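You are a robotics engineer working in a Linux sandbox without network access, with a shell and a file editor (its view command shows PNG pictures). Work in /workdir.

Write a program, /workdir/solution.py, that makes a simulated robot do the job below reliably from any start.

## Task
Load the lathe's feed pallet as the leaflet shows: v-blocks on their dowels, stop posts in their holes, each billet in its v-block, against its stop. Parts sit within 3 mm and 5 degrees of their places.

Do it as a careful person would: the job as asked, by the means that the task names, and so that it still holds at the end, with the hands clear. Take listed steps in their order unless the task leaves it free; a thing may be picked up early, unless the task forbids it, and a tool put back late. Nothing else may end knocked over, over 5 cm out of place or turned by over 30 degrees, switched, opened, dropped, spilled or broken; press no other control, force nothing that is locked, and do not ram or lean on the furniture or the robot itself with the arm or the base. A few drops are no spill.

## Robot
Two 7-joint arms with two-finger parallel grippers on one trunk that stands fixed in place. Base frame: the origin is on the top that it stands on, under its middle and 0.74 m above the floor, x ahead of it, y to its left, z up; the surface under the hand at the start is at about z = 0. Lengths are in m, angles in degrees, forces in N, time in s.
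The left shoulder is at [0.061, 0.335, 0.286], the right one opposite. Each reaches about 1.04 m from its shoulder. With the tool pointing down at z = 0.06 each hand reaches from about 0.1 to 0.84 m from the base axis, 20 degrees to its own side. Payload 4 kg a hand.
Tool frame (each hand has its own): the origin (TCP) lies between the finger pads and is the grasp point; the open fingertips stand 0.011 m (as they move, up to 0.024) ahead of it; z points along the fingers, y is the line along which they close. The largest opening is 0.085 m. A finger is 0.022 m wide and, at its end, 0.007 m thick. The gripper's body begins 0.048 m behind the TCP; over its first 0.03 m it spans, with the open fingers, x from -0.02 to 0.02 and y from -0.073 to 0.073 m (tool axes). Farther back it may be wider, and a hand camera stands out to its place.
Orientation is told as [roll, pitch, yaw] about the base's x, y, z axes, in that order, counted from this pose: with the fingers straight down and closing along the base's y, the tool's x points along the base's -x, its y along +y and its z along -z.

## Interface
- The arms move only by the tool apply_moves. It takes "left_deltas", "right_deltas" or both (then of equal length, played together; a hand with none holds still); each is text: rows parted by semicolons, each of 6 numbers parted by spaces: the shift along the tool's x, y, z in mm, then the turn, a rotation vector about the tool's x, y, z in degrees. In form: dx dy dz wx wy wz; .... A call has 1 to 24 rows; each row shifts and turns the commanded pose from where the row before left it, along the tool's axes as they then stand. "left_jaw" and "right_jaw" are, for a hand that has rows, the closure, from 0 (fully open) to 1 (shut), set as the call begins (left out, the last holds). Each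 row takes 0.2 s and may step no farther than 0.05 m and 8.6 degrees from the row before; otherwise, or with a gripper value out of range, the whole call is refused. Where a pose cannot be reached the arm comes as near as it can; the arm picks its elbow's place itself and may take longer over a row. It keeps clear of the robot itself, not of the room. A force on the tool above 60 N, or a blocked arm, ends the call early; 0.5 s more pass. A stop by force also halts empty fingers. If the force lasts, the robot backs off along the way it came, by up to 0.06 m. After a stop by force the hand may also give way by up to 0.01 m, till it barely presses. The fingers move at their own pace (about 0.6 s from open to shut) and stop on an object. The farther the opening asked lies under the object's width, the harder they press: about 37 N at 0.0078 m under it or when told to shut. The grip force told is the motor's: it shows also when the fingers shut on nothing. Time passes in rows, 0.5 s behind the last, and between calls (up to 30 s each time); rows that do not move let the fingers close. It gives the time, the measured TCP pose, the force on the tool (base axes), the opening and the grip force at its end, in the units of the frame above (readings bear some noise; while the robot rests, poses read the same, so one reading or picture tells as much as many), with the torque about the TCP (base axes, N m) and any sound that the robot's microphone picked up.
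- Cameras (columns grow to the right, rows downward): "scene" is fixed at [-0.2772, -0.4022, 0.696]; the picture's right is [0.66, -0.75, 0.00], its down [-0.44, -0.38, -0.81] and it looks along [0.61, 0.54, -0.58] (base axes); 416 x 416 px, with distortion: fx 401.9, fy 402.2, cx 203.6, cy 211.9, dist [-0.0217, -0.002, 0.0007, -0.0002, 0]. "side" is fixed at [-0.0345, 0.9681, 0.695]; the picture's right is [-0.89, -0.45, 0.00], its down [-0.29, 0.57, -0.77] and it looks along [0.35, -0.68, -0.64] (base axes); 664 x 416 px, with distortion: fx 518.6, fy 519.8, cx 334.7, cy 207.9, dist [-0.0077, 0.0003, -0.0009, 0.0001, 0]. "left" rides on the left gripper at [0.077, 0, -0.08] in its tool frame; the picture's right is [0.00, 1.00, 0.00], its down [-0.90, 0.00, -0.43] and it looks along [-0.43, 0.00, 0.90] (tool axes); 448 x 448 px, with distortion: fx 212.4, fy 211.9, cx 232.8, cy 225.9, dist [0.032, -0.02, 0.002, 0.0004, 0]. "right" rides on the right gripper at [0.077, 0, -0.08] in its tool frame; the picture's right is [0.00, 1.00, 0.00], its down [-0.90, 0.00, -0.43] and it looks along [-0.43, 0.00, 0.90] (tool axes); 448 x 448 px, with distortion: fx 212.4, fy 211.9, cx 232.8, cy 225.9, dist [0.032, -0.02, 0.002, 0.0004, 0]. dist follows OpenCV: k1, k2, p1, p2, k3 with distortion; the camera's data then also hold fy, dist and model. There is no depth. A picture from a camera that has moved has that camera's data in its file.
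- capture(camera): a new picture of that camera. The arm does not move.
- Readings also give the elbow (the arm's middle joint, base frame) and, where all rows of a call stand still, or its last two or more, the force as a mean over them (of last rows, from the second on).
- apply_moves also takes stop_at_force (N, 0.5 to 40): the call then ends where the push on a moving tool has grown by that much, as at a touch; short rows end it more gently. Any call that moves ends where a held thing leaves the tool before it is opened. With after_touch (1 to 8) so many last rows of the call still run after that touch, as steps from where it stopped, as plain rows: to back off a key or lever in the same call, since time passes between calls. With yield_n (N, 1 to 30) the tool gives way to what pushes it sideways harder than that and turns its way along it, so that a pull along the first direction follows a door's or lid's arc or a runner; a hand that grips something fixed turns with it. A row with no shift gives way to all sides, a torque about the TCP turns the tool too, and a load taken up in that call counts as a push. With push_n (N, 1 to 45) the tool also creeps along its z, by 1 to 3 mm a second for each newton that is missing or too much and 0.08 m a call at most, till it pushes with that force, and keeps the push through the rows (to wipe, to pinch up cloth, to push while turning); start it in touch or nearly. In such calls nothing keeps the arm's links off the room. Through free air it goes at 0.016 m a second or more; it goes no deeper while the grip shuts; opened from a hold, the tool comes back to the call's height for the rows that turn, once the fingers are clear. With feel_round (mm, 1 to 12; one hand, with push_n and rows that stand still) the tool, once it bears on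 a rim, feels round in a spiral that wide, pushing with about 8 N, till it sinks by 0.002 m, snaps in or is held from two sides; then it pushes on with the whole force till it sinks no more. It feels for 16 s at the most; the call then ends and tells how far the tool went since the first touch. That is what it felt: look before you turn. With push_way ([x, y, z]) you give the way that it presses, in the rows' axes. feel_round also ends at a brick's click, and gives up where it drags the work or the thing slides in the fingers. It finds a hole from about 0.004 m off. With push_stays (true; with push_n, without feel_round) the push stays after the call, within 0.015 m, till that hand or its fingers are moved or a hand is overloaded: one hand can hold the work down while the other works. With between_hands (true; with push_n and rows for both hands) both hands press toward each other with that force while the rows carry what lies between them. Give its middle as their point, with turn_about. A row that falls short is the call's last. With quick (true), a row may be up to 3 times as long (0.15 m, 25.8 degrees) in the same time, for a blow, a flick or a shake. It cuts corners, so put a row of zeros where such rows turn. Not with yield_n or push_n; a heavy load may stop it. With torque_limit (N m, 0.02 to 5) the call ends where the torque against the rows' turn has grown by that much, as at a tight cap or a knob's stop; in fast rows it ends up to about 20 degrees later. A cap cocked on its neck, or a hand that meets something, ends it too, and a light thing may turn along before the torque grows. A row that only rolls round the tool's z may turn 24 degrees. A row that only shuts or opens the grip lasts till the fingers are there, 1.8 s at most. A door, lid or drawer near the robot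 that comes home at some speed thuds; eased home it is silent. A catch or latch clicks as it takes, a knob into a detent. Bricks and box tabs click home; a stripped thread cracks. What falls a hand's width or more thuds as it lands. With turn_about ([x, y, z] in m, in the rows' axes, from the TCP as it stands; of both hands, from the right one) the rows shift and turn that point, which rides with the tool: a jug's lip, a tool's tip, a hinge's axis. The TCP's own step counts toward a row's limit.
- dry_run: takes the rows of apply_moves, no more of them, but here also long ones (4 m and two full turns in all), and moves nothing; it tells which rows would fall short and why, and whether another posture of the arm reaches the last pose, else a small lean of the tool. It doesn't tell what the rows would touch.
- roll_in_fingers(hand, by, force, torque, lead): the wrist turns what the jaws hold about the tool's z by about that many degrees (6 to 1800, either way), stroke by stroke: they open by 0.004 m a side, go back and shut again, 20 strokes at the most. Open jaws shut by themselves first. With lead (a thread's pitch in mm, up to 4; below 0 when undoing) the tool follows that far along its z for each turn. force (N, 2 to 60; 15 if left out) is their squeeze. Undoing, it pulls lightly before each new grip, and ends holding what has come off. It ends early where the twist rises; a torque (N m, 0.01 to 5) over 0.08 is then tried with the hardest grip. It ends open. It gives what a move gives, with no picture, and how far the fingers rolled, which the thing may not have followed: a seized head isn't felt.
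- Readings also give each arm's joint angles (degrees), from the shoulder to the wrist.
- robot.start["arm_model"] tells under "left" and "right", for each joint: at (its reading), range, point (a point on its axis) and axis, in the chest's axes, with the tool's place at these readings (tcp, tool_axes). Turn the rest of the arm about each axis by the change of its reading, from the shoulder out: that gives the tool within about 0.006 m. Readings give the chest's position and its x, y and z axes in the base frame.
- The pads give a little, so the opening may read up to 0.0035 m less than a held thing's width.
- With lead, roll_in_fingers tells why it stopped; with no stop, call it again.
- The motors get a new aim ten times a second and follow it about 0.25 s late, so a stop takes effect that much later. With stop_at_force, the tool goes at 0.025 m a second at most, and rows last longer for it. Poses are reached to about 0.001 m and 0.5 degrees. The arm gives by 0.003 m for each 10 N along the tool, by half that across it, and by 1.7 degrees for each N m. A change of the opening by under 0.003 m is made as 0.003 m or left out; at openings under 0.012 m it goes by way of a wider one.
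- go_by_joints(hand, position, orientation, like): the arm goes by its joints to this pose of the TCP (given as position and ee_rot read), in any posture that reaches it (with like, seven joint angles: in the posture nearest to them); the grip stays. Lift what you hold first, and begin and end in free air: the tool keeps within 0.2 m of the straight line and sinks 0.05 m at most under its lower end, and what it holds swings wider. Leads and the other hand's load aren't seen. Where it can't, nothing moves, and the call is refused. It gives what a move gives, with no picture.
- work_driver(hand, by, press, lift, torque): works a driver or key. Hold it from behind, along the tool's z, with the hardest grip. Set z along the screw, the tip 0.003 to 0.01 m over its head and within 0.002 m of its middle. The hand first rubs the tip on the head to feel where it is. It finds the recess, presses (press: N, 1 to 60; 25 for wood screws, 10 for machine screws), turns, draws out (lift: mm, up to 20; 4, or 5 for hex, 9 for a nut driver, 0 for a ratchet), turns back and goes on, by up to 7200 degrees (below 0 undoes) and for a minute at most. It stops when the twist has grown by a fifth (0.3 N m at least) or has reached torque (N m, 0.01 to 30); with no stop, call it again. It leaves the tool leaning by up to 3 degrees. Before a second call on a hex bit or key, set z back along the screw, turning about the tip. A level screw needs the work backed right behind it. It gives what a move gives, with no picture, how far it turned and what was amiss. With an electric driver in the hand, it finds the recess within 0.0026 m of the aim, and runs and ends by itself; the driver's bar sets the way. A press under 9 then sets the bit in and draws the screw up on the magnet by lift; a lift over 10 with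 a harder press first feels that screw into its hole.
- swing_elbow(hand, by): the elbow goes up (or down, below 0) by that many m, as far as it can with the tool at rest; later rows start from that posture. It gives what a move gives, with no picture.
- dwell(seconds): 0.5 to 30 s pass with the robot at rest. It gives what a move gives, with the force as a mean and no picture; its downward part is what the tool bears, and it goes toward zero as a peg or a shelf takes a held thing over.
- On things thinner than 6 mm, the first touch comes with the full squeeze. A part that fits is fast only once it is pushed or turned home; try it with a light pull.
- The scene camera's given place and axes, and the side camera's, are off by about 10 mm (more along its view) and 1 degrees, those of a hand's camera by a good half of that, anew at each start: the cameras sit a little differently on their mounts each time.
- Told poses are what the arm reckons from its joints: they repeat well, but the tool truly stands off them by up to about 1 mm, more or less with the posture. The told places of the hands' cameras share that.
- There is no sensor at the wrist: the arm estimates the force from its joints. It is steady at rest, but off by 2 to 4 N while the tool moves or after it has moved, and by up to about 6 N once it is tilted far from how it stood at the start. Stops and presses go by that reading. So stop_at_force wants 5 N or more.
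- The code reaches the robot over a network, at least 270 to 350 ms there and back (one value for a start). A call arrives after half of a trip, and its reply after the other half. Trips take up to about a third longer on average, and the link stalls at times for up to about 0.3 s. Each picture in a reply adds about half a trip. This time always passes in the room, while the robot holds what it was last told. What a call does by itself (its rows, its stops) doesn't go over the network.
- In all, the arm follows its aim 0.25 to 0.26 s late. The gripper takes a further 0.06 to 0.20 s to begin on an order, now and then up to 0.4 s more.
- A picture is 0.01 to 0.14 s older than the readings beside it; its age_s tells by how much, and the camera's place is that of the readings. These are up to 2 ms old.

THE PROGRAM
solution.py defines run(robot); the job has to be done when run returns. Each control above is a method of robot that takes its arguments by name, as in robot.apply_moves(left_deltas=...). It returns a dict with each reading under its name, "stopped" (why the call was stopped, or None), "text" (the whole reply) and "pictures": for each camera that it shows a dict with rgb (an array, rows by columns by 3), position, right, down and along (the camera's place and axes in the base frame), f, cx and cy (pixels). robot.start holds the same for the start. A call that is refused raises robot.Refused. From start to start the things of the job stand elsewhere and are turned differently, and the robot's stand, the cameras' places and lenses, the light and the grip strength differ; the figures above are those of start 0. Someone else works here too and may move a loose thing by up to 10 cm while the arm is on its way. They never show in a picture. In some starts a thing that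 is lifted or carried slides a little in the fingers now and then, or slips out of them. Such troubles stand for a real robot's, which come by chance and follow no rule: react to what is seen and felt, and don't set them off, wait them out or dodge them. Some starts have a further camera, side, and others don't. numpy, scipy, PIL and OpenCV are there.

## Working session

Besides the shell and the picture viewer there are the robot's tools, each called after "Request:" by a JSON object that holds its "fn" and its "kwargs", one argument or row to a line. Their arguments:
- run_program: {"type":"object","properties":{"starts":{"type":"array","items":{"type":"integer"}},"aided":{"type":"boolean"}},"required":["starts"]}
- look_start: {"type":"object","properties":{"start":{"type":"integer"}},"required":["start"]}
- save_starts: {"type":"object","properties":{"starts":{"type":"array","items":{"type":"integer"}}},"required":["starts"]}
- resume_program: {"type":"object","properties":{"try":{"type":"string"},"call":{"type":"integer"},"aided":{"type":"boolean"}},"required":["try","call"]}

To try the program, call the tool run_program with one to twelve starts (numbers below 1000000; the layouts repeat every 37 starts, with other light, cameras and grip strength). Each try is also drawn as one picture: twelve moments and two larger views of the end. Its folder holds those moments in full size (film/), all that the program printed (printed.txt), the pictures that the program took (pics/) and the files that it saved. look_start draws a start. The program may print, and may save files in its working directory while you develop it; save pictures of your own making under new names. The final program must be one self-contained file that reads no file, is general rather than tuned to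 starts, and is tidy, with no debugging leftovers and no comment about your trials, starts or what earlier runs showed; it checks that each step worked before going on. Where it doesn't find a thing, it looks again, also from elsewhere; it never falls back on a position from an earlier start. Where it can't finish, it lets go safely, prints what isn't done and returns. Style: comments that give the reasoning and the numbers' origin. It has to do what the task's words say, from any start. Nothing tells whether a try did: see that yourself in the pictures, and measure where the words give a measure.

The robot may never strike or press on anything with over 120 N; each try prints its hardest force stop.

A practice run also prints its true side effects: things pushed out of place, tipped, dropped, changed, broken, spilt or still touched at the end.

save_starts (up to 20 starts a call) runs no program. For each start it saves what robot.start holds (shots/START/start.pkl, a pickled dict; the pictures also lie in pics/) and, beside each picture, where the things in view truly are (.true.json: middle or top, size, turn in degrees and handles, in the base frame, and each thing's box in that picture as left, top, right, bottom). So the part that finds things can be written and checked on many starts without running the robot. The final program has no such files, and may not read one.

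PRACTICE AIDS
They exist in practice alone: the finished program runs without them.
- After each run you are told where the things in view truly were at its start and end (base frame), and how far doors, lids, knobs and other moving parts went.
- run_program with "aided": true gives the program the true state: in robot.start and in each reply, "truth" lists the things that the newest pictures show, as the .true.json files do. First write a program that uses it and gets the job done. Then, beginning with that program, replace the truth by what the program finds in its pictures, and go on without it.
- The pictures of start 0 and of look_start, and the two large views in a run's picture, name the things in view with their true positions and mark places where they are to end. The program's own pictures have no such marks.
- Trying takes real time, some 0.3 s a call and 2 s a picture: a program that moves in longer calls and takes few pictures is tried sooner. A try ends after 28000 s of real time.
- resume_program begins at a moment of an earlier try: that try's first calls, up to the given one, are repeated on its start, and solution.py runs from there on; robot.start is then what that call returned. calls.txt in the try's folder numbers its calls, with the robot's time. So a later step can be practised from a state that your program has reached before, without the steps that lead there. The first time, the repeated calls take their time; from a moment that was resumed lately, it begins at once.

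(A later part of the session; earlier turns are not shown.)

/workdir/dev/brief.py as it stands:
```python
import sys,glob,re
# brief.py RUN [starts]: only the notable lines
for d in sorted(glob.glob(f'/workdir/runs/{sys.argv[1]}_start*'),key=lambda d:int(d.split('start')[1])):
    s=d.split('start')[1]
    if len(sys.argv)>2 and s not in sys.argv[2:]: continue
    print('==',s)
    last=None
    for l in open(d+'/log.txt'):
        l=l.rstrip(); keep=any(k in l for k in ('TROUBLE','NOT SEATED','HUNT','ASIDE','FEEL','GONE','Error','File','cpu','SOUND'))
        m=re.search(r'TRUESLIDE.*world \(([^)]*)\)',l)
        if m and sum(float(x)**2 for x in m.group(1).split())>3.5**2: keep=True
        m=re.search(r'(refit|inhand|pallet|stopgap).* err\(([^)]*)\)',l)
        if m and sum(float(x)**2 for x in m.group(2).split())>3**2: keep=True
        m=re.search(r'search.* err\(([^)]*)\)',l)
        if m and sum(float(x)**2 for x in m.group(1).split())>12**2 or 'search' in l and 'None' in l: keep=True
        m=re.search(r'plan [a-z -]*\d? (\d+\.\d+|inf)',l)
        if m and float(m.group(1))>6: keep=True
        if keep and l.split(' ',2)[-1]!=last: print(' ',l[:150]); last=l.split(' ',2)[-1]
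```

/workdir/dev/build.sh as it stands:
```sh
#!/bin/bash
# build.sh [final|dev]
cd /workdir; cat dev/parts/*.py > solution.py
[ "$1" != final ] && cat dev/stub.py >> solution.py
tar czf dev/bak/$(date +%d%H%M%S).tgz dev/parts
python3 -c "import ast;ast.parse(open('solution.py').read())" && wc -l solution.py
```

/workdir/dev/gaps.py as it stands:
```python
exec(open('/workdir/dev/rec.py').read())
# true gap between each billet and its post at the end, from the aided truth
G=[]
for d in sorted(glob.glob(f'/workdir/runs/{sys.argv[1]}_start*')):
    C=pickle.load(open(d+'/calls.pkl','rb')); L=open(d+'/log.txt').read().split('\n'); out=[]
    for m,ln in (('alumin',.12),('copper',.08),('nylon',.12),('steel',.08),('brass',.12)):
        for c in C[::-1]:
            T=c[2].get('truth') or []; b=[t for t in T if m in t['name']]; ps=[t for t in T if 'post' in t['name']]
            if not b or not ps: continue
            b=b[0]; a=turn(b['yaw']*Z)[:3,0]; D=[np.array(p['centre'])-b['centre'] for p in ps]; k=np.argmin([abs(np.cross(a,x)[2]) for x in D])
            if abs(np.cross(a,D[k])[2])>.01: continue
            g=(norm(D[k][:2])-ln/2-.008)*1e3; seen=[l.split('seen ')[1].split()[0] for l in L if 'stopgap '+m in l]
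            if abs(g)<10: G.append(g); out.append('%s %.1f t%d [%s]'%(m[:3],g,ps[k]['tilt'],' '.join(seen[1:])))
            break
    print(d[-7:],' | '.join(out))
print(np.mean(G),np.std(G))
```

View /workdir/dev/a.png

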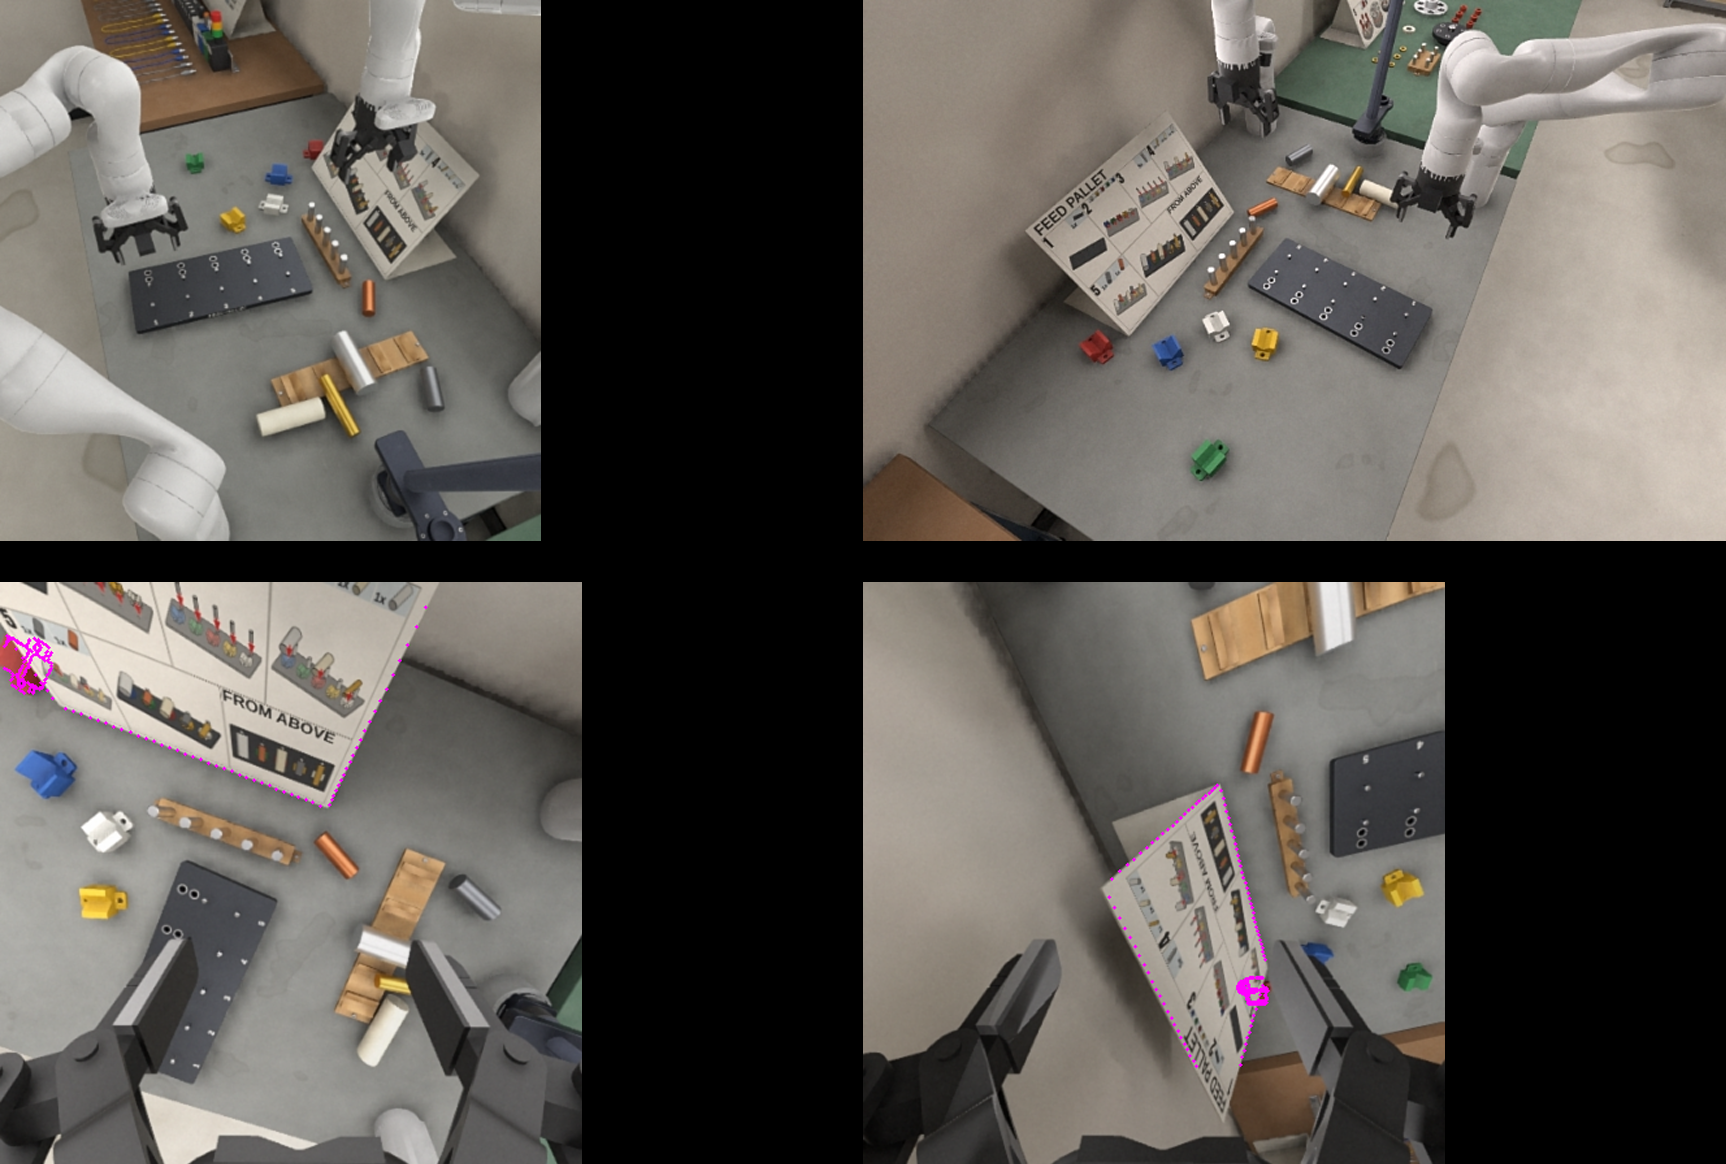

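```bash
cd /workdir; dev/build.sh dev; python3 -m pyflakes solution.py 2>/dev/null | head
```

```text
1790 solution.py
```

Request:
{"fn": "run_program", "kwargs": {
  "starts": [11,13,14,15,16,17,18,19,20,22,23,31],
  "aided": true
}}

```text
start 11: the program ran to its end; ended at 729 s after 375 calls; force stops 0; side effects: none; picture: runs/018_start11/film.png
truly, at the start (base frame, m): pallet plate middle [0.295, 0.198, 0.015], turned -91.0 degrees; blue v-block middle [0.449, 0.486, 0.017], turned -79.0 degrees; stop post middle [0.465, 0.288, 0.038], turned -90.0 degrees; aluminium billet middle [0.404, -0.202, 0.023], turned 175.0 degrees; green v-block middle [0.276, 0.687, 0.013], turned 76.0 degrees; stop post middle [0.465, 0.244, 0.038], turned -90.0 degrees; copper billet middle [0.442, -0.11, 0.024], turned -90.0 degrees; red v-block middle [0.51, 0.64, 0.016], turned -155.0 degrees; stop post middle [0.465, 0.2, 0.038], turned -90.0 degrees; nylon billet middle [0.199, -0.153, 0.02], turned -74.0 degrees; yellow v-block middle [0.246, 0.488, 0.014], turned -80.0 degrees; stop post middle [0.465, 0.156, 0.038], turned -90.0 degrees; steel billet middle [0.445, -0.001, 0.016], turned -125.0 degrees; white v-block middle [0.43, 0.391, 0.012], turned 8.0 degrees; stop post middle [0.465, 0.112, 0.038], turned -90.0 degrees; brass billet middle [0.318, -0.11, 0.022], turned -90.0 degrees
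truly, at the end (base frame, m): pallet plate middle [0.295, 0.198, 0.015], turned -91.0 degrees; blue v-block middle [0.294, 0.35, 0.036], turned -91.0 degrees; stop post middle [0.358, 0.045, 0.039], turned 179.0 degrees; aluminium billet middle [0.295, 0.35, 0.065], turned -1.0 degrees; green v-block middle [0.293, 0.274, 0.032], turned 89.0 degrees; stop post middle [0.339, 0.122, 0.039], turned -91.0 degrees; copper billet middle [0.294, 0.274, 0.053], turned 179.0 degrees; red v-block middle [0.292, 0.198, 0.035], turned -91.0 degrees; stop post middle [0.361, 0.197, 0.039], turned -90.0 degrees; nylon billet middle [0.293, 0.198, 0.061], turned -1.0 degrees; yellow v-block middle [0.291, 0.122, 0.033], turned -91.0 degrees; stop post middle [0.342, 0.274, 0.039], turned -61.0 degrees; steel billet middle [0.291, 0.122, 0.056], turned -1.0 degrees; white v-block middle [0.29, 0.046, 0.031], turned 89.0 degrees; stop post middle [0.363, 0.349, 0.039], turned -151.0 degrees; brass billet middle [0.29, 0.047, 0.051], turned 179.0 degrees
The pallet is loaded.

start 13: the program ran to its end; ended at 1234 s after 505 calls; force stops 0; side effects: none; picture: runs/018_start13/film.png
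truly, at the start (base frame, m): pallet plate middle [0.222, 0.216, 0.015], turned 95.0 degrees; blue v-block middle [0.448, 0.471, 0.017], turned -100.0 degrees; stop post middle [0.465, 0.288, 0.038], turned -90.0 degrees; aluminium billet middle [0.341, -0.098, 0.032], turned -100.0 degrees; green v-block middle [0.342, 0.693, 0.013], turned -106.0 degrees; stop post middle [0.465, 0.244, 0.038], turned -90.0 degrees; copper billet middle [0.512, -0.219, 0.014], turned -40.0 degrees; red v-block middle [0.511, 0.592, 0.016], turned -20.0 degrees; stop post middle [0.465, 0.2, 0.038], turned -90.0 degrees; nylon billet middle [0.208, -0.216, 0.02], turned -2.0 degrees; yellow v-block middle [0.31, 0.48, 0.014], turned -71.0 degrees; stop post middle [0.465, 0.156, 0.038], turned -90.0 degrees; steel billet middle [0.595, -0.103, 0.016], turned -48.0 degrees; white v-block middle [0.405, 0.384, 0.012], turned -83.0 degrees; stop post middle [0.465, 0.112, 0.038], turned -90.0 degrees; brass billet middle [0.289, -0.265, 0.013], turned 178.0 degrees
truly, at the end (base frame, m): pallet plate middle [0.222, 0.216, 0.015], turned 95.0 degrees; blue v-block middle [0.239, 0.065, 0.036], turned -85.0 degrees; stop post middle [0.143, 0.361, 0.039], turned -24.0 degrees; aluminium billet middle [0.239, 0.065, 0.065], turned -175.0 degrees; green v-block middle [0.232, 0.141, 0.032], turned 95.0 degrees; stop post middle [0.17, 0.288, 0.039], turned 35.0 degrees; copper billet middle [0.232, 0.141, 0.053], turned 5.0 degrees; red v-block middle [0.225, 0.217, 0.035], turned -85.0 degrees; stop post middle [0.157, 0.21, 0.039], turned 5.0 degrees; nylon billet middle [0.224, 0.217, 0.061], turned 5.0 degrees; yellow v-block middle [0.218, 0.292, 0.033], turned -85.0 degrees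; stop post middle [0.184, 0.137, 0.039], turned -1.0 degrees; steel billet middle [0.218, 0.292, 0.056], turned 5.0 degrees; white v-block middle [0.211, 0.367, 0.031], turned -85.0 degrees; stop post middle [0.171, 0.059, 0.039], turned -148.0 degrees; brass billet middle [0.211, 0.367, 0.051], turned -175.0 degrees
Trouble: lifting the green v-block, the hand was stopped in row 7 (left hand): the held thing left the tool; the commanded pose is now the measured one.
Trouble: the left hand was stopped in row 22 (left hand): the held thing left the tool; the commanded pose is now the measured one.
Trouble: the right hand was stopped in row 4 (right hand): the held thing left the tool; the commanded pose is now the measured one.
Trouble: lifting the stop post 1, the hand was stopped in row 7 (right hand): the held thing left the tool; the commanded pose is now the measured one.
The pallet is loaded.

start 14: the program ran to its end; ended at 1205 s after 442 calls; force stops 0; side effects: none; picture: runs/018_start14/film.png
truly, at the start (base frame, m): pallet plate middle [0.326, 0.105, 0.015], turned -91.0 degrees; blue v-block middle [0.49, 0.38, 0.017], turned -71.0 degrees; stop post middle [0.465, 0.188, 0.038], turned -90.0 degrees; aluminium billet middle [0.38, -0.21, 0.034], turned -90.0 degrees; green v-block middle [0.344, 0.561, 0.013], turned 78.0 degrees; stop post middle [0.465, 0.144, 0.038], turned -90.0 degrees; copper billet middle [0.479, -0.131, 0.014], turned -177.0 degrees; red v-block middle [0.398, 0.434, 0.016], turned 11.0 degrees; stop post middle [0.465, 0.1, 0.038], turned -90.0 degrees; nylon billet middle [0.194, -0.264, 0.02], turned 163.0 degrees; yellow v-block middle [0.183, 0.371, 0.014], turned 129.0 degrees; stop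 post middle [0.465, 0.056, 0.038], turned -90.0 degrees; steel billet middle [0.508, -0.078, 0.016], turned -20.0 degrees; white v-block middle [0.483, 0.25, 0.012], turned -79.0 degrees; stop post middle [0.465, 0.012, 0.038], turned -90.0 degrees; brass billet middle [0.318, -0.21, 0.022], turned -90.0 degrees
truly, at the end (base frame, m): pallet plate middle [0.326, 0.105, 0.015], turned -91.0 degrees; blue v-block middle [0.326, 0.258, 0.036], turned -91.0 degrees; stop post middle [0.389, -0.048, 0.039], turned -121.0 degrees; aluminium billet middle [0.38, -0.208, 0.034], turned -90.0 degrees; green v-block middle [0.324, 0.181, 0.032], turned 89.0 degrees; stop post middle [0.37, 0.029, 0.039], turned -152.0 degrees; copper billet middle [0.479, -0.131, 0.014], turned -177.0 degrees; red v-block middle [0.323, 0.105, 0.035], turned -91.0 degrees; stop post middle [0.392, 0.104, 0.039], turned 179.0 degrees; nylon billet middle [0.233, -0.333, 0.02], turned 94.0 degrees; yellow v-block middle [0.322, 0.029, 0.033], turned 89.0 degrees; stop post middle [0.373, 0.181, 0.039], turned 179.0 degrees; steel billet middle [0.508, -0.078, 0.016], turned -20.0 degrees; white v-block middle [0.321, -0.046, 0.031], turned 89.0 degrees; stop post middle [0.395, 0.256, 0.039], turned 29.0 degrees; brass billet middle [0.321, -0.046, 0.051], turned 179.0 degrees
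Trouble: the white v-block is not where it was.
Trouble: the fingers did not close on the aluminium billet as they should.
Trouble: the fingers did not close on the nylon billet as they should.
Trouble: the fingers did not close on the nylon billet as they should.
Trouble: the fingers did not close on the nylon billet as they should.
Trouble: the fingers did not close on the nylon billet as they should.
Trouble: the fingers did not close on the nylon billet as they should.
Trouble: the fingers did not close on the nylon billet as they should.
Trouble: the fingers did not close on the aluminium billet as they should.
Trouble: there is no way to take the nylon billet.
Trouble: the fingers did not close on the nylon billet as they should.
Trouble: the fingers did not close on the nylon billet as they should.
Not done: aluminium billet, nylon billet, copper billet, steel billet

start 15: the program ran to its end; ended at 791 s after 395 calls; force stops 0; side effects: none; picture: runs/018_start15/film.png
truly, at the start (base frame, m): pallet plate middle [0.259, 0.148, 0.015], turned 90.0 degrees; blue v-block middle [0.473, 0.428, 0.017], turned 113.0 degrees; stop post middle [0.415, 0.238, 0.038], turned -90.0 degrees; aluminium billet middle [0.33, -0.16, 0.034], turned -90.0 degrees; green v-block middle [0.117, 0.522, 0.013], turned 142.0 degrees; stop post middle [0.415, 0.194, 0.038], turned -90.0 degrees; copper billet middle [0.392, -0.16, 0.024], turned -90.0 degrees; red v-block middle [0.349, 0.568, 0.016], turned -33.0 degrees; stop post middle [0.415, 0.15, 0.038], turned -90.0 degrees; nylon billet middle [0.18, -0.248, 0.02], turned 5.0 degrees; yellow v-block middle [0.317, 0.408, 0.014], turned 102.0 degrees; stop post middle [0.415, 0.106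, 0.038], turned -90.0 degrees; steel billet middle [0.538, -0.124, 0.016], turned -50.0 degrees; white v-block middle [0.451, 0.324, 0.012], turned 143.0 degrees; stop post middle [0.415, 0.062, 0.038], turned -90.0 degrees; brass billet middle [0.268, -0.16, 0.022], turned -90.0 degrees
truly, at the end (base frame, m): pallet plate middle [0.259, 0.148, 0.015], turned 90.0 degrees; blue v-block middle [0.262, -0.004, 0.036], turned -90.0 degrees; stop post middle [0.193, 0.3, 0.039], turned -90.0 degrees; aluminium billet middle [0.261, -0.004, 0.065], turned 0.0 degrees; green v-block middle [0.262, 0.072, 0.032], turned 90.0 degrees; stop post middle [0.213, 0.224, 0.039], turned 59.0 degrees; copper billet middle [0.262, 0.072, 0.053], turned 180.0 degrees; red v-block middle [0.262, 0.148, 0.035], turned -90.0 degrees; stop post middle [0.193, 0.148, 0.039], turned 0.0 degrees; nylon billet middle [0.261, 0.148, 0.061], turned 0.0 degrees; yellow v-block middle [0.262, 0.224, 0.033], turned 90.0 degrees; stop post middle [0.214, 0.072, 0.039], turned 0.0 degrees; steel billet middle [0.261, 0.224, 0.056], turned -180.0 degrees; white v-block middle [0.262, 0.301, 0.031], turned 90.0 degrees; stop post middle [0.193, -0.004, 0.039], turned 90.0 degrees; brass billet middle [0.262, 0.301, 0.051], turned 0.0 degrees
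The pallet is loaded.

start 16: the program ran to its end; ended at 813 s after 400 calls; force stops 0; side effects: none; picture: runs/018_start16/film.png
truly, at the start (base frame, m): pallet plate middle [0.286, 0.211, 0.015], turned 80.0 degrees; blue v-block middle [0.423, 0.503, 0.017], turned -64.0 degrees; stop post middle [0.465, 0.288, 0.038], turned -90.0 degrees; aluminium billet middle [0.38, -0.11, 0.034], turned -90.0 degrees; green v-block middle [0.321, 0.616, 0.013], turned -65.0 degrees; stop post middle [0.465, 0.244, 0.038], turned -90.0 degrees; copper billet middle [0.439, -0.222, 0.014], turned -170.0 degrees; red v-block middle [0.557, 0.545, 0.016], turned -174.0 degrees; stop post middle [0.465, 0.2, 0.038], turned -90.0 degrees; nylon billet middle [0.256, -0.11, 0.031], turned -90.0 degrees; yellow v-block middle [0.2, 0.506, 0.014], turned 87.0 degrees; stop post middle [0.465, 0.156, 0.038], turned -90.0 degrees; steel billet middle [0.634, -0.088, 0.016], turned 87.0 degrees; white v-block middle [0.495, 0.381, 0.012], turned -36.0 degrees; stop post middle [0.465, 0.112, 0.038], turned -90.0 degrees; brass billet middle [0.318, -0.11, 0.022], turned -90.0 degrees
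truly, at the end (base frame, m): pallet plate middle [0.286, 0.211, 0.015], turned 80.0 degrees; blue v-block middle [0.263, 0.061, 0.036], turned -100.0 degrees; stop post middle [0.247, 0.372, 0.039], turned -70.0 degrees; aluminium billet middle [0.264, 0.061, 0.065], turned -10.0 degrees; green v-block middle [0.277, 0.135, 0.032], turned -100.0 degrees; stop post middle [0.254, 0.293, 0.039], turned 51.0 degrees; copper billet middle [0.276, 0.135, 0.053], turned 170.0 degrees; red v-block middle [0.289, 0.211, 0.035], turned -100.0 degrees; stop post middle [0.221, 0.222, 0.039], turned -9.0 degrees; nylon billet middle [0.288, 0.211, 0.061], turned 170.0 degrees; yellow v-block middle [0.302, 0.285, 0.033], turned 81.0 degrees; stop post middle [0.228, 0.143, 0.039], turned -40.0 degrees; steel billet middle [0.301, 0.285, 0.056], turned -9.0 degrees; white v-block middle [0.314, 0.36, 0.031], turned -100.0 degrees; stop post middle [0.196, 0.072, 0.039], turned 170.0 degrees; brass billet middle [0.314, 0.36, 0.051], turned -10.0 degrees
The pallet is loaded.

start 17: the program ran to its end; ended at 805 s after 422 calls; force stops 0; side effects: none; picture: runs/018_start17/film.png
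truly, at the start (base frame, m): pallet plate middle [0.264, 0.193, 0.015], turned -85.0 degrees; blue v-block middle [0.604, 0.528, 0.017], turned -155.0 degrees; stop post middle [0.465, 0.288, 0.038], turned -90.0 degrees; aluminium billet middle [0.38, -0.11, 0.034], turned -90.0 degrees; green v-block middle [0.223, 0.61, 0.013], turned 13.0 degrees; stop post middle [0.465, 0.244, 0.038], turned -90.0 degrees; copper billet middle [0.47, 0.013, 0.014], turned 103.0 degrees; red v-block middle [0.456, 0.609, 0.016], turned -126.0 degrees; stop post middle [0.465, 0.2, 0.038], turned -90.0 degrees; nylon billet middle [0.177, -0.149, 0.024], turned -156.0 degrees; yellow v-block middle [0.353, 0.459, 0.014], turned 129.0 degrees; stop post middle [0.465, 0.156, 0.038], turned -90.0 degrees; steel billet middle [0.591, -0.068, 0.016], turned 143.0 degrees; white v-block middle [0.46, 0.456, 0.012], turned 150.0 degrees; stop post middle [0.465, 0.112, 0.038], turned -90.0 degrees; brass billet middle [0.318, -0.11, 0.022], turned -90.0 degrees
truly, at the end (base frame, m): pallet plate middle [0.264, 0.193, 0.015], turned -85.0 degrees; blue v-block middle [0.248, 0.345, 0.036], turned 95.0 degrees; stop post middle [0.342, 0.048, 0.039], turned -175.0 degrees; aluminium billet middle [0.249, 0.345, 0.065], turned 5.0 degrees; green v-block middle [0.255, 0.269, 0.032], turned -85.0 degrees; stop post middle [0.316, 0.122, 0.039], turned -25.0 degrees; copper billet middle [0.255, 0.269, 0.053], turned 5.0 degrees; red v-block middle [0.261, 0.193, 0.035], turned -85.0 degrees; stop post middle [0.329, 0.199, 0.039], turned -145.0 degrees; nylon billet middle [0.262, 0.193, 0.061], turned -175.0 degrees; yellow v-block middle [0.267, 0.117, 0.033], turned 95.0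 degrees; stop post middle [0.303, 0.273, 0.039], turned -115.0 degrees; steel billet middle [0.269, 0.117, 0.056], turned 5.0 degrees; white v-block middle [0.274, 0.041, 0.031], turned 95.0 degrees; stop post middle [0.317, 0.351, 0.039], turned -86.0 degrees; brass billet middle [0.274, 0.042, 0.051], turned 5.0 degrees
The pallet is loaded.

start 18: the program ran to its end; ended at 711 s after 381 calls; force stops 0; side effects: none; picture: runs/018_start18/film.png
truly, at the start (base frame, m): pallet plate middle [0.331, 0.193, 0.015], turned -87.0 degrees; blue v-block middle [0.425, 0.492, 0.017], turned -92.0 degrees; stop post middle [0.465, 0.288, 0.038], turned -90.0 degrees; aluminium billet middle [0.38, -0.11, 0.034], turned -90.0 degrees; green v-block middle [0.483, 0.627, 0.013], turned 126.0 degrees; stop post middle [0.465, 0.244, 0.038], turned -90.0 degrees; copper billet middle [0.468, -0.21, 0.014], turned -54.0 degrees; red v-block middle [0.588, 0.603, 0.016], turned -145.0 degrees; stop post middle [0.465, 0.2, 0.038], turned -90.0 degrees; nylon billet middle [0.273, -0.207, 0.02], turned -100.0 degrees; yellow v-block middle [0.268, 0.447, 0.014], turned 88.0 degrees; stop post middle [0.465, 0.156, 0.038], turned -90.0 degrees; steel billet middle [0.466, 0.019, 0.016], turned 39.0 degrees; white v-block middle [0.486, 0.404, 0.012], turned 138.0 degrees; stop post middle [0.465, 0.112, 0.038], turned -90.0 degrees; brass billet middle [0.318, -0.11, 0.022], turned -90.0 degrees
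truly, at the end (base frame, m): pallet plate middle [0.331, 0.193, 0.015], turned -87.0 degrees; blue v-block middle [0.32, 0.344, 0.036], turned -87.0 degrees; stop post middle [0.405, 0.044, 0.039], turned -117.0 degrees; aluminium billet middle [0.321, 0.344, 0.065], turned 3.0 degrees; green v-block middle [0.324, 0.269, 0.032], turned 93.0 degrees; stop post middle [0.382, 0.119, 0.039], turned -147.0 degrees; copper billet middle [0.324, 0.269, 0.053], turned -177.0 degrees; red v-block middle [0.328, 0.192, 0.035], turned -87.0 degrees; stop post middle [0.397, 0.196, 0.039], turned -177.0 degrees; nylon billet middle [0.329, 0.192, 0.061], turned 3.0 degrees; yellow v-block middle [0.332, 0.117, 0.033], turned 93.0 degrees; stop post middle [0.373, 0.271, 0.039], turned -87.0 degrees; steel billet middle [0.334, 0.117, 0.055], turned 3.0 degrees; white v-block middle [0.336, 0.041, 0.031], turned 93.0 degrees; stop post middle [0.389, 0.348, 0.039], turned -87.0 degrees; brass billet middle [0.337, 0.041, 0.051], turned -177.0 degrees
The pallet is loaded.

start 19: the program ran to its end; ended at 1418 s after 432 calls; force stops 0; side effects: none; picture: runs/018_start19/film.png
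truly, at the start (base frame, m): pallet plate middle [0.276, 0.178, 0.015], turned 76.0 degrees; blue v-block middle [0.535, 0.467, 0.017], turned -125.0 degrees; stop post middle [0.465, 0.288, 0.038], turned -90.0 degrees; aluminium billet middle [0.38, -0.11, 0.034], turned -90.0 degrees; green v-block middle [0.237, 0.462, 0.013], turned 69.0 degrees; stop post middle [0.465, 0.244, 0.038], turned -90.0 degrees; copper billet middle [0.442, -0.11, 0.024], turned -90.0 degrees; red v-block middle [0.496, 0.64, 0.016], turned 78.0 degrees; stop post middle [0.465, 0.2, 0.038], turned -90.0 degrees; nylon billet middle [0.256, -0.11, 0.031], turned -90.0 degrees; yellow v-block middle [0.413, 0.493, 0.014], turned -72.0 degrees; stop post middle [0.465, 0.156, 0.038], turned -90.0 degrees; steel billet middle [0.493, 0.01, 0.016], turned -98.0 degrees; white v-block middle [0.486, 0.37, 0.012], turned 98.0 degrees; stop post middle [0.465, 0.112, 0.038], turned -90.0 degrees; brass billet middle [0.318, -0.11, 0.022], turned -90.0 degrees
truly, at the end (base frame, m): pallet plate middle [0.276, 0.178, 0.015], turned 76.0 degrees; blue v-block middle [0.242, 0.03, 0.036], turned 76.0 degrees; stop post middle [0.088, -0.163, 0.033], turned 0.0 degrees; aluminium billet middle [0.38, -0.11, 0.034], turned -90.0 degrees; green v-block middle [0.26, 0.104, 0.032], turned 75.0 degrees; stop post middle [0.465, 0.245, 0.038], turned -96.0 degrees; copper billet middle [0.442, -0.11, 0.024], turned -90.0 degrees; red v-block middle [0.279, 0.177, 0.035], turned 76.0 degrees; stop post middle [0.213, 0.194, 0.039], turned -14.0 degrees; nylon billet middle [0.256, -0.11, 0.031], turned -90.0 degrees; yellow v-block middle [0.297, 0.251, 0.033], turned -104.0 degrees;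 stop post middle [0.214, 0.115, 0.039], turned -12.0 degrees; steel billet middle [0.493, 0.01, 0.016], turned -98.0 degrees; white v-block middle [0.316, 0.324, 0.031], turned 76.0 degrees; stop post middle [0.176, 0.046, 0.039], turned 136.0 degrees; brass billet middle [0.318, -0.11, 0.022], turned -90.0 degrees
Trouble: lifting the stop post 4, the hand was stopped in row 6 (right hand): the held thing left the tool; the commanded pose is now the measured one.
Trouble: the stop post 4 is not where it was.
Trouble: the stop post 4 is not where it was.
Trouble: there is no way to take the stop post 4.
Not done: stop post 4, stop post 5, aluminium billet, nylon billet, brass billet, copper billet, steel billet

start 20: the program ran to its end; ended at 745 s after 394 calls; force stops 0; side effects: none; picture: runs/018_start20/film.png
truly, at the start (base frame, m): pallet plate middle [0.297, 0.067, 0.015], turned -93.0 degrees; blue v-block middle [0.41, 0.399, 0.017], turned -157.0 degrees; stop post middle [0.465, 0.188, 0.038], turned -90.0 degrees; aluminium billet middle [0.38, -0.21, 0.034], turned -90.0 degrees; green v-block middle [0.319, 0.48, 0.013], turned 95.0 degrees; stop post middle [0.465, 0.144, 0.038], turned -90.0 degrees; copper billet middle [0.455, -0.071, 0.014], turned 157.0 degrees; red v-block middle [0.577, 0.453, 0.016], turned 34.0 degrees; stop post middle [0.465, 0.1, 0.038], turned -90.0 degrees; nylon billet middle [0.256, -0.21, 0.031], turned -90.0 degrees; yellow v-block middle [0.257, 0.344, 0.014], turned -25.0 degrees; stop post middle [0.465, 0.056, 0.038], turned -90.0 degrees; steel billet middle [0.587, -0.237, 0.016], turned -144.0 degrees; white v-block middle [0.456, 0.29, 0.012], turned 180.0 degrees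; stop post middle [0.465, 0.012, 0.038], turned -90.0 degrees; brass billet middle [0.318, -0.21, 0.022], turned -90.0 degrees
truly, at the end (base frame, m): pallet plate middle [0.297, 0.067, 0.015], turned -93.0 degrees; blue v-block middle [0.302, 0.219, 0.036], turned -93.0 degrees; stop post middle [0.355, -0.088, 0.039], turned 177.0 degrees; aluminium billet middle [0.303, 0.219, 0.065], turned -3.0 degrees; green v-block middle [0.298, 0.143, 0.032], turned 87.0 degrees; stop post middle [0.34, -0.011, 0.039], turned 171.0 degrees; copper billet middle [0.299, 0.143, 0.053], turned 177.0 degrees; red v-block middle [0.295, 0.067, 0.035], turned 87.0 degrees; stop post middle [0.363, 0.063, 0.039], turned 177.0 degrees; nylon billet middle [0.295, 0.067, 0.061], turned 177.0 degrees; yellow v-block middle [0.291, -0.008, 0.033], turned 87.0 degrees; stop post middle [0.347, 0.141, 0.039], turned 28.0 degrees; steel billet middle [0.292, -0.008, 0.056], turned 177.0 degrees; white v-block middle [0.287, -0.085, 0.031], turned 88.0 degrees; stop post middle [0.371, 0.216, 0.039], turned -124.0 degrees; brass billet middle [0.287, -0.085, 0.051], turned 178.0 degrees
The pallet is loaded.

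start 22: the program ran to its end; ended at 724 s after 385 calls; force stops 0; side effects: none; picture: runs/018_start22/film.png
truly, at the start (base frame, m): pallet plate middle [0.325, 0.193, 0.015], turned -92.0 degrees; blue v-block middle [0.445, 0.529, 0.017], turned 141.0 degrees; stop post middle [0.465, 0.288, 0.038], turned -90.0 degrees; aluminium billet middle [0.38, -0.11, 0.034], turned -90.0 degrees; green v-block middle [0.293, 0.467, 0.013], turned -12.0 degrees; stop post middle [0.465, 0.244, 0.038], turned -90.0 degrees; copper billet middle [0.499, -0.012, 0.014], turned 38.0 degrees; red v-block middle [0.476, 0.634, 0.016], turned 125.0 degrees; stop post middle [0.465, 0.2, 0.038], turned -90.0 degrees; nylon billet middle [0.178, -0.233, 0.02], turned 130.0 degrees; yellow v-block middle [0.201, 0.468, 0.014], turned -137.0 degrees; stop post middle [0.465, 0.156, 0.038], turned -90.0 degrees; steel billet middle [0.563, -0.113, 0.02], turned -130.0 degrees; white v-block middle [0.481, 0.419, 0.012], turned 171.0 degrees; stop post middle [0.465, 0.112, 0.038], turned -90.0 degrees; brass billet middle [0.318, -0.11, 0.022], turned -90.0 degrees
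truly, at the end (base frame, m): pallet plate middle [0.325, 0.193, 0.015], turned -92.0 degrees; blue v-block middle [0.328, 0.345, 0.036], turned 88.0 degrees; stop post middle [0.385, 0.039, 0.039], turned -121.0 degrees; aluminium billet middle [0.329, 0.345, 0.065], turned 178.0 degrees; green v-block middle [0.325, 0.27, 0.032], turned -92.0 degrees; stop post middle [0.368, 0.116, 0.039], turned -122.0 degrees; copper billet middle [0.326, 0.269, 0.053], turned -2.0 degrees; red v-block middle [0.322, 0.193, 0.035], turned 88.0 degrees; stop post middle [0.391, 0.191, 0.039], turned -122.0 degrees; nylon billet middle [0.323, 0.193, 0.061], turned 178.0 degrees; yellow v-block middle [0.319, 0.118, 0.033], turned 87.0 degrees; stop post middle [0.374, 0.267, 0.039], turned 117.0 degrees; steel billet middle [0.32, 0.118, 0.056], turned -3.0 degrees; white v-block middle [0.316, 0.041, 0.031], turned -92.0 degrees; stop post middle [0.397, 0.342, 0.039], turned -3.0 degrees; brass billet middle [0.317, 0.041, 0.051], turned -2.0 degrees
The pallet is loaded.

start 23: the program ran to its end; ended at 1106 s after 453 calls; force stops 0; side effects: none; picture: runs/018_start23/film.png
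truly, at the start (base frame, m): pallet plate middle [0.265, 0.218, 0.015], turned -102.0 degrees; blue v-block middle [0.451, 0.511, 0.017], turned -122.0 degrees; stop post middle [0.465, 0.288, 0.038], turned -90.0 degrees; aluminium billet middle [0.38, -0.11, 0.034], turned -90.0 degrees; green v-block middle [0.161, 0.481, 0.013], turned 86.0 degrees; stop post middle [0.465, 0.244, 0.038], turned -90.0 degrees; copper billet middle [0.465, -0.13, 0.022], turned -89.0 degrees; red v-block middle [0.365, 0.661, 0.016], turned 17.0 degrees; stop post middle [0.465, 0.2, 0.038], turned -90.0 degrees; nylon billet middle [0.088, -0.062, 0.02], turned -110.0 degrees; yellow v-block middle [0.336, 0.497, 0.014], turned -82.0 degrees; stop post middle [0.465, 0.156, 0.038], turned -90.0 degrees; steel billet middle [0.604, -0.207, 0.016], turned 98.0 degrees; white v-block middle [0.457, 0.407, 0.012], turned 98.0 degrees; stop post middle [0.465, 0.112, 0.038], turned -90.0 degrees; brass billet middle [0.318, -0.11, 0.022], turned -90.0 degrees
truly, at the end (base frame, m): pallet plate middle [0.265, 0.218, 0.015], turned -102.0 degrees; blue v-block middle [0.295, 0.367, 0.036], turned -102.0 degrees; stop post middle [0.297, 0.055, 0.039], turned 167.0 degrees; aluminium billet middle [0.295, 0.367, 0.065], turned -12.0 degrees; green v-block middle [0.278, 0.292, 0.032], turned 78.0 degrees; stop post middle [0.293, 0.134, 0.039], turned -132.0 degrees; copper billet middle [0.279, 0.292, 0.053], turned 168.0 degrees; red v-block middle [0.262, 0.219, 0.035], turned -102.0 degrees; stop post middle [0.329, 0.203, 0.039], turned -72.0 degrees; nylon billet middle [0.263, 0.219, 0.061], turned -12.0 degrees; yellow v-block middle [0.246, 0.144, 0.033], turned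 -102.0 degrees; stop post middle [0.326, 0.282, 0.039], turned 57.0 degrees; steel billet middle [0.247, 0.144, 0.056], turned -12.0 degrees; white v-block middle [0.23, 0.07, 0.031], turned 78.0 degrees; stop post middle [0.362, 0.352, 0.039], turned -133.0 degrees; brass billet middle [0.23, 0.07, 0.051], turned -12.0 degrees
Trouble: the left hand was stopped in row 1 (left hand): the held thing left the tool; the commanded pose is now the measured one.
Trouble: there is no way to take the stop post 2.
Trouble: the left hand was stopped in row 6 (left hand): the held thing left the tool; the commanded pose is now the measured one.
The pallet is loaded.

start 31: the program ran to its end; ended at 760 s after 282 calls; force stops 0; side effects: none; picture: runs/018_start31/film.png
truly, at the start (base frame, m): pallet plate middle [0.296, 0.21, 0.015], turned -87.0 degrees; blue v-block middle [0.481, 0.477, 0.017], turned -16.0 degrees; stop post middle [0.465, 0.288, 0.038], turned -90.0 degrees; aluminium billet middle [0.38, -0.11, 0.034], turned -90.0 degrees; green v-block middle [0.245, 0.647, 0.013], turned -124.0 degrees; stop post middle [0.465, 0.244, 0.038], turned -90.0 degrees; copper billet middle [0.445, 0.041, 0.014], turned -138.0 degrees; red v-block middle [0.478, 0.588, 0.016], turned 141.0 degrees; stop post middle [0.465, 0.2, 0.038], turned -90.0 degrees; nylon billet middle [0.213, -0.02, 0.02], turned -168.0 degrees; yellow v-block middle [0.237, 0.486, 0.014], turned -87.0 degrees; stop post middle [0.465, 0.156, 0.038], turned -90.0 degrees; steel billet middle [0.504, -0.11, 0.027], turned -90.0 degrees; white v-block middle [0.539, 0.374, 0.012], turned -150.0 degrees; stop post middle [0.465, 0.112, 0.038], turned -90.0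 degrees; brass billet middle [0.318, -0.11, 0.022], turned -90.0 degrees
truly, at the end (base frame, m): pallet plate middle [0.296, 0.21, 0.015], turned -87.0 degrees; blue v-block middle [0.285, 0.362, 0.036], turned -87.0 degrees; stop post middle [0.37, 0.063, 0.039], turned -176.0 degrees; aluminium billet middle [0.38, -0.11, 0.034], turned -90.0 degrees; green v-block middle [0.29, 0.286, 0.032], turned -87.0 degrees; stop post middle [0.346, 0.137, 0.039], turned -176.0 degrees; copper billet middle [0.445, 0.041, 0.014], turned -138.0 degrees; red v-block middle [0.294, 0.21, 0.035], turned 93.0 degrees; stop post middle [0.362, 0.214, 0.039], turned -176.0 degrees; nylon billet middle [0.213, -0.02, 0.02], turned -168.0 degrees; yellow v-block middle [0.298, 0.135, 0.033], turned -86.0 degrees; stop post middle [0.465, 0.156, 0.038], turned -90.0 degrees; steel billet middle [0.504, -0.11, 0.027], turned -90.0 degrees; white v-block middle [0.302, 0.058, 0.031], turned -87.0 degrees; stop post middle [0.354, 0.366, 0.039], turned 33.0 degrees; brass billet middle [0.318, -0.11, 0.022], turned -90.0 degrees
Trouble: the stop post 2 is not where it was.
Trouble: there is no way to take the stop post 2.
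Trouble: there is no way to take the stop post 2.
Trouble: the right hand fell short.
Trouble: the left hand fell short.
Trouble: the left hand fell short.
Trouble: the left hand fell short.
Not done: stop post 2, aluminium billet, nylon billet, brass billet, copper billet, steel billet
```

```bash
cd /workdir; python3 dev/brief.py 018 19 31 | cut -c1-150; grep -h "shut gap" runs/018_start14/log.txt | cut -c1-80 | tail -22;  python3 dev/gaps.py 018 | cut -c1-200
```

```text
== 19
  30 50s search pallet 0.49 (273.5 177.2 11.3) up(0.0 0.0 1.0) err(-2.5 -0.8 -3.7) tilt 0
  63 153s TRUESLIDE blue v-block world (0.4 0.1 -5.5) tool (1.1 -0.2 5.4) tilt 3 foot/top [0.071, 0.108]
  65 156s TRUESLIDE blue v-block world (0.5 -0.1 -4.8) tool (0.9 -0.0 4.8) tilt 0 foot/top [0.038, 0.071]
  224 447s TROUBLE lifting the stop post 4, the hand was stopped in row 6 (right hand): the held thing left the tool; the commanded pose is now the me
  225 449s HUNT stop post 4
  231 471s search stop post 4 0.36 (276.3 252.4 39.3) up(0.1 0.1 -1.0) err(63.3 58.4 0.3) tilt 0
  231 471s refit stop post 4 0.70 moved(-1.1 -2.5 0.0)2.1deg err(62.1 56.0 0.3) tilt 0
  235 488s search stop post 4 0.22 None
  235 488s GONE stop post 4
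  235 488s TROUBLE the stop post 4 is not where it was
  236 492s HUNT stop post 4
  240 502s search stop post 4 0.26 (324.8 206.3 56.7) up(-0.1 -0.1 1.0) err(111.8 12.3 17.7) tilt 0
  240 502s refit stop post 4 0.48 moved(-4.7 -7.4 1.4)15.9deg err(107.2 4.9 19.0) tilt 0
  242 511s search stop post 4 0.28 (395.4 302.5 32.6) up(-0.1 0.0 1.0) err(-69.6 14.5 -5.4) tilt 0
  242 511s GONE stop post 4
  246 531s search stop post 4 0.22 None
  246 531s GONE stop post 4
  246 531s TROUBLE the stop post 4 is not where it was
  246 531s HUNT stop post 4
  252 554s search stop post 4 0.27 (343.6 113.1 48.4) up(-0.1 0.1 1.0) err(129.6 -1.9 9.4) tilt 0
  252 554s refit stop post 4 0.50 moved(0.1 0.6 0.2)0.7deg err(129.8 -1.4 9.6) tilt 0
  256 574s search stop post 4 0.26 (291.6 -29.7 32.5) up(0.0 0.0 -1.0) err(115.6 -75.7 -6.5) tilt 0
  256 574s GONE stop post 4
  256 574s plan stop post 4 inf
  256 574s TROUBLE there is no way to take the stop post 4
  256 574s HUNT stop post 4
  260 612s search stop post 4 0.22 None
  268 643s search stop post 4 0.39 (260.5 333.3 50.7) up(-0.3 0.2 -0.9) err(47.5 139.3 11.7) tilt 0
  268 643s refit stop post 4 0.70 moved(-0.1 0.1 -0.1)1.0deg err(47.5 139.5 11.6) tilt 0
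  268 643s plan stop post 4 inf
  268 643s plan stop post 5 6.15 left [0.41, -5.81, 0.07, 0.0, -0.0, 245.79] (0.016, 0.032, True)
  272 680s plan stop post 5 6.10 left [0.41, -5.87, 0.07, -0.0, -0.01, 245.84] (0.016, 0.032, True)
  276 712s ASIDE stop post 5
  285 734s plan stop post 4 inf
  285 734s plan stop post 5 6.10 left [0.49, -86.67, 0.07, 0.0, -0.0, 56.67] (0.016, 0.032, True)
  289 768s plan stop post 5 6.10 left [0.5, -86.64, 0.06, 0.02, 0.03, 56.64] (0.016, 0.032, True)
  293 799s ASIDE stop post 5
  301 812s plan stop post 4 inf
  301 812s plan stop post 5 6.10 left [0.49, -86.67, 0.07, 0.0, -0.0, 56.67] (0.016, 0.032, True)
  305 846s plan stop post 5 6.10 left [0.5, -86.72, 0.07, 0.04, 0.07, 56.72] (0.016, 0.032, True)
  309 878s ASIDE stop post 5
  317 891s plan stop post 4 inf
  317 891s plan stop post 5 6.10 left [0.49, -86.67, 0.07, 0.0, -0.0, 56.67] (0.016, 0.032, True)
  321 925s plan stop post 5 6.10 left [0.5, -86.7, 0.07, 0.04, 0.07, 56.7] (0.016, 0.032, True)
  325 955s ASIDE stop post 5
  333 968s plan stop post 4 inf
  333 968s plan stop post 5 6.10 left [0.49, -86.67, 0.07, 0.0, -0.0, 56.67] (0.016, 0.032, True)
  337 1001s plan stop post 5 6.10 left [0.5, -86.65, 0.07, 0.05, 0.08, 56.65] (0.016, 0.032, True)
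  341 1027s ASIDE stop post 5
  349 1039s plan stop post 4 inf
  349 1039s plan stop post 5 6.10 left [0.49, -86.67, 0.07, 0.0, -0.0, 56.67] (0.016, 0.032, True)
  353 1073s plan stop post 5 6.10 left [0.5, -86.7, 0.07, 0.07, 0.1, 56.7] (0.016, 0.032, True)
  357 1099s ASIDE stop post 5
  365 1112s plan stop post 4 inf
  365 1112s plan stop post 5 6.10 left [0.49, -86.67, 0.07, 0.0, -0.0, 56.67] (0.016, 0.032, True)
  369 1146s plan stop post 5 6.10 left [0.5, -86.75, 0.07, 0.01, 0.02, 56.75] (0.016, 0.032, True)
  373 1178s ASIDE stop post 5
  381 1190s plan stop post 4 inf
  381 1190s plan stop post 5 6.10 left [0.49, -86.67, 0.07, 0.0, -0.0, 56.67] (0.016, 0.032, True)
  385 1224s plan stop post 5 6.10 left [0.5, -86.66, 0.06, 0.09, 0.13, 56.66] (0.016, 0.032, True)
  389 1250s ASIDE stop post 5
  397 1262s plan stop post 4 inf
  397 1262s plan stop post 5 6.10 left [0.49, -86.67, 0.07, 0.0, -0.0, 56.67] (0.016, 0.032, True)
  401 1296s plan stop post 5 6.10 left [0.5, -86.63, 0.06, 0.04, 0.06, 56.63] (0.016, 0.032, True)
  406 1322s ASIDE stop post 5
  414 1334s plan stop post 4 inf
  414 1334s plan stop post 5 6.10 left [0.49, -86.67, 0.07, 0.0, -0.0, 56.67] (0.016, 0.032, True)
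  418 1368s plan stop post 5 6.10 left [0.5, -86.65, 0.07, -0.01, -0.01, 56.65] (0.016, 0.032, True)
  422 1395s ASIDE stop post 5
  432 1418s cpu 932
== 31
  30 53s search pallet 0.41 (297.0 210.9 19.1) up(0.0 -0.0 1.0) err(1.0 0.9 4.1) tilt 0
  176 356s search stop post 2 0.22 None
  176 356s GONE stop post 2
  176 356s TROUBLE the stop post 2 is not where it was
  177 359s HUNT stop post 2
  181 367s search stop post 2 0.22 None
  185 385s search stop post 2 0.26 (119.5 -360.2 26.8) up(0.0 -0.1 1.0) err(-345.5 -516.2 -11.2) tilt 0
  185 385s refit stop post 2 0.48 moved(-2.2 0.2 0.0)2.7deg err(-347.7 -516.0 -11.2) tilt 0
  185 385s plan stop post 2 inf
  247 587s TROUBLE there is no way to take the stop post 2
  248 619s HUNT stop post 2
  254 635s search stop post 2 0.24 (-58.3 -574.6 51.5) up(-0.1 -0.0 -1.0) err(-428.3 -637.6 12.5) tilt 0
  254 635s refit stop post 2 0.66 moved(0.1 -0.0 -0.0)0.3deg err(-428.2 -637.6 12.5) tilt 0
  254 635s plan stop post 2 inf
  254 635s TROUBLE there is no way to take the stop post 2
  254 635s HUNT stop post 2
  258 667s search stop post 2 0.22 None
  263 684s search stop post 2 0.22 (-67.2 32.6 59.4) up(0.0 0.2 1.0) err(-413.2 -104.4 20.4) tilt 0
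  263 684s refit stop post 2 0.46 moved(0.8 -5.0 0.1)2.2deg err(-412.5 -109.4 20.5) tilt 0
  264 690s TROUBLE the right hand fell short
  269 720s TROUBLE the left hand fell short
  282 759s cpu 588
56 157s shut gap 48.1 F (-1.0 0.1 -0.4) 38.7
76 193s shut gap 48.1 F (0.7 1.3 0.2) 38.7
97 232s shut gap 48.1 F (0.0 1.5 -0.6) 38.3
142 490s shut gap 48.1 F (0.6 0.2 -0.1) 39.0
162 536s shut gap 48.1 F (-1.9 1.7 -0.5) 38.4
180 571s shut gap 16.0 F (0.4 -0.1 1.3) 39.1
199 607s shut gap 16.0 F (-0.3 0.6 -0.5) 38.0
223 651s shut gap 16.0 F (1.2 0.0 0.4) 38.8
241 684s shut gap 16.0 F (0.0 -1.1 1.5) 39.0
262 721s shut gap 16.0 F (1.8 0.3 0.1) 38.4
297 804s shut gap 39.5 F (0.6 0.7 1.0) 38.5
306 824s shut gap 44.8 F (3.1 0.5 0.3) 38.5
317 859s shut gap 44.8 F (1.4 -0.7 2.7) 38.4
327 886s shut gap 44.8 F (1.8 -0.8 0.1) 38.5
338 921s shut gap 44.8 F (2.9 1.5 1.0) 38.5
350 957s shut gap 44.8 F (-3.0 -0.3 0.3) 39.4
360 984s shut gap 44.8 F (1.5 -1.0 -0.6) 38.5
371 1018s shut gap 24.9 F (1.6 0.1 -0.5) 38.7
397 1070s shut gap 39.5 F (-2.4 2.7 1.5) 38.2
422 1143s shut gap 44.8 F (4.2 -2.8 -0.6) 38.8
438 1189s shut gap 44.5 F (2.5 2.8 -1.5) 39.0
start11 alu 0.0 t0 [-0.7 -0.3 -0.4] | cop 0.0 t0 [-1.3 -1.0 -0.7] | nyl 0.0 t0 [-0.7 -0.1 -0.6] | ste 0.0 t0 [-0.7 -0.2 -0.2] | bra 0.0 t0 [-0.4 -0.4 0.1]
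start13 alu 0.3 t0 [-0.5 -0.1 -0.5] | cop 0.2 t0 [-0.3 0.0 0.1] | nyl -0.6 t0 [-0.8 -0.1 -0.8] | ste 0.2 t0 [-0.3 -0.5 -0.3] | bra 0.3 t0 [-0.3 -0.1 -1.0]
start14 bra 0.0 t0 [-0.8 -1.0]
start15 alu 0.0 t0 [-0.6 -0.6 -0.8] | cop 0.0 t0 [-0.1 -0.2 -0.0] | nyl 0.0 t0 [0.3 -1.2 -0.0 -0.7] | ste 0.0 t0 [-0.0 -0.7 -0.8] | bra 1.0 t0 [-0.3 -0.4 0.1]
start16 alu 0.9 t0 [0.2 0.1 -0.0] | cop 0.7 t0 [-0.9 0.5 -0.4] | nyl -0.1 t0 [-1.2 -1.0 -0.8] | ste -0.3 t0 [-0.1 -0.3 -0.7] | bra 0.1 t0 [-0.7 -0.2 -0.8]
start17 alu 0.3 t0 [0.4 -0.6 -0.2 -0.3] | cop 0.2 t0 [-0.5 -0.2 -0.1] | nyl -0.7 t0 [-0.7 -0.6 -0.9] | ste -0.7 t2 [-0.5 -2.7 4.0 -0.5 -0.8 -1.5] | bra 0.3 t0 [-0.5 -0.4 -1.0]
start18 alu 0.1 t0 [-0.6 -0.3 -0.2] | cop 1.0 t0 [-1.1 -0.5 -0.4] | nyl 0.1 t1 [-1.6 -1.4 -0.7] | ste 0.0 t3 [-0.9 -1.4 -1.6] | bra 0.1 t0 [-1.1 -1.0 -0.2]
start19 
start20 alu 0.1 t0 [0.1 -0.1 -0.7] | cop 0.0 t0 [0.3 -1.2 -0.9 -0.9] | nyl 0.1 t0 [-0.4 -0.2 -0.3] | ste 0.1 t1 [0.3 -1.2 -0.8 -1.2] | bra 0.1 t0 [-0.4 0.5 0.2]
start22 alu 0.1 t0 [-1.0 -0.5 -0.3] | cop 0.0 t0 [-1.1 -0.7 -0.8] | nyl 0.0 t0 [-0.9 -0.7 -0.6] | ste 0.0 t1 [-0.2 -0.6 -1.2] | bra 0.0 t2 [-0.8 -1.2 -1.7]
start23 alu 0.7 t0 [0.0 -0.4 -0.2] | cop 0.1 t0 [-0.1 -0.1 -0.1] | nyl -0.1 t0 [-0.4 -0.7 -0.8] | ste -0.9 t0 [0.1 -0.5 -0.2] | bra 0.7 t0 [-1.0 -0.5 -0.7]
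start31 
0.08809241699170528 0.3826366885315222
```

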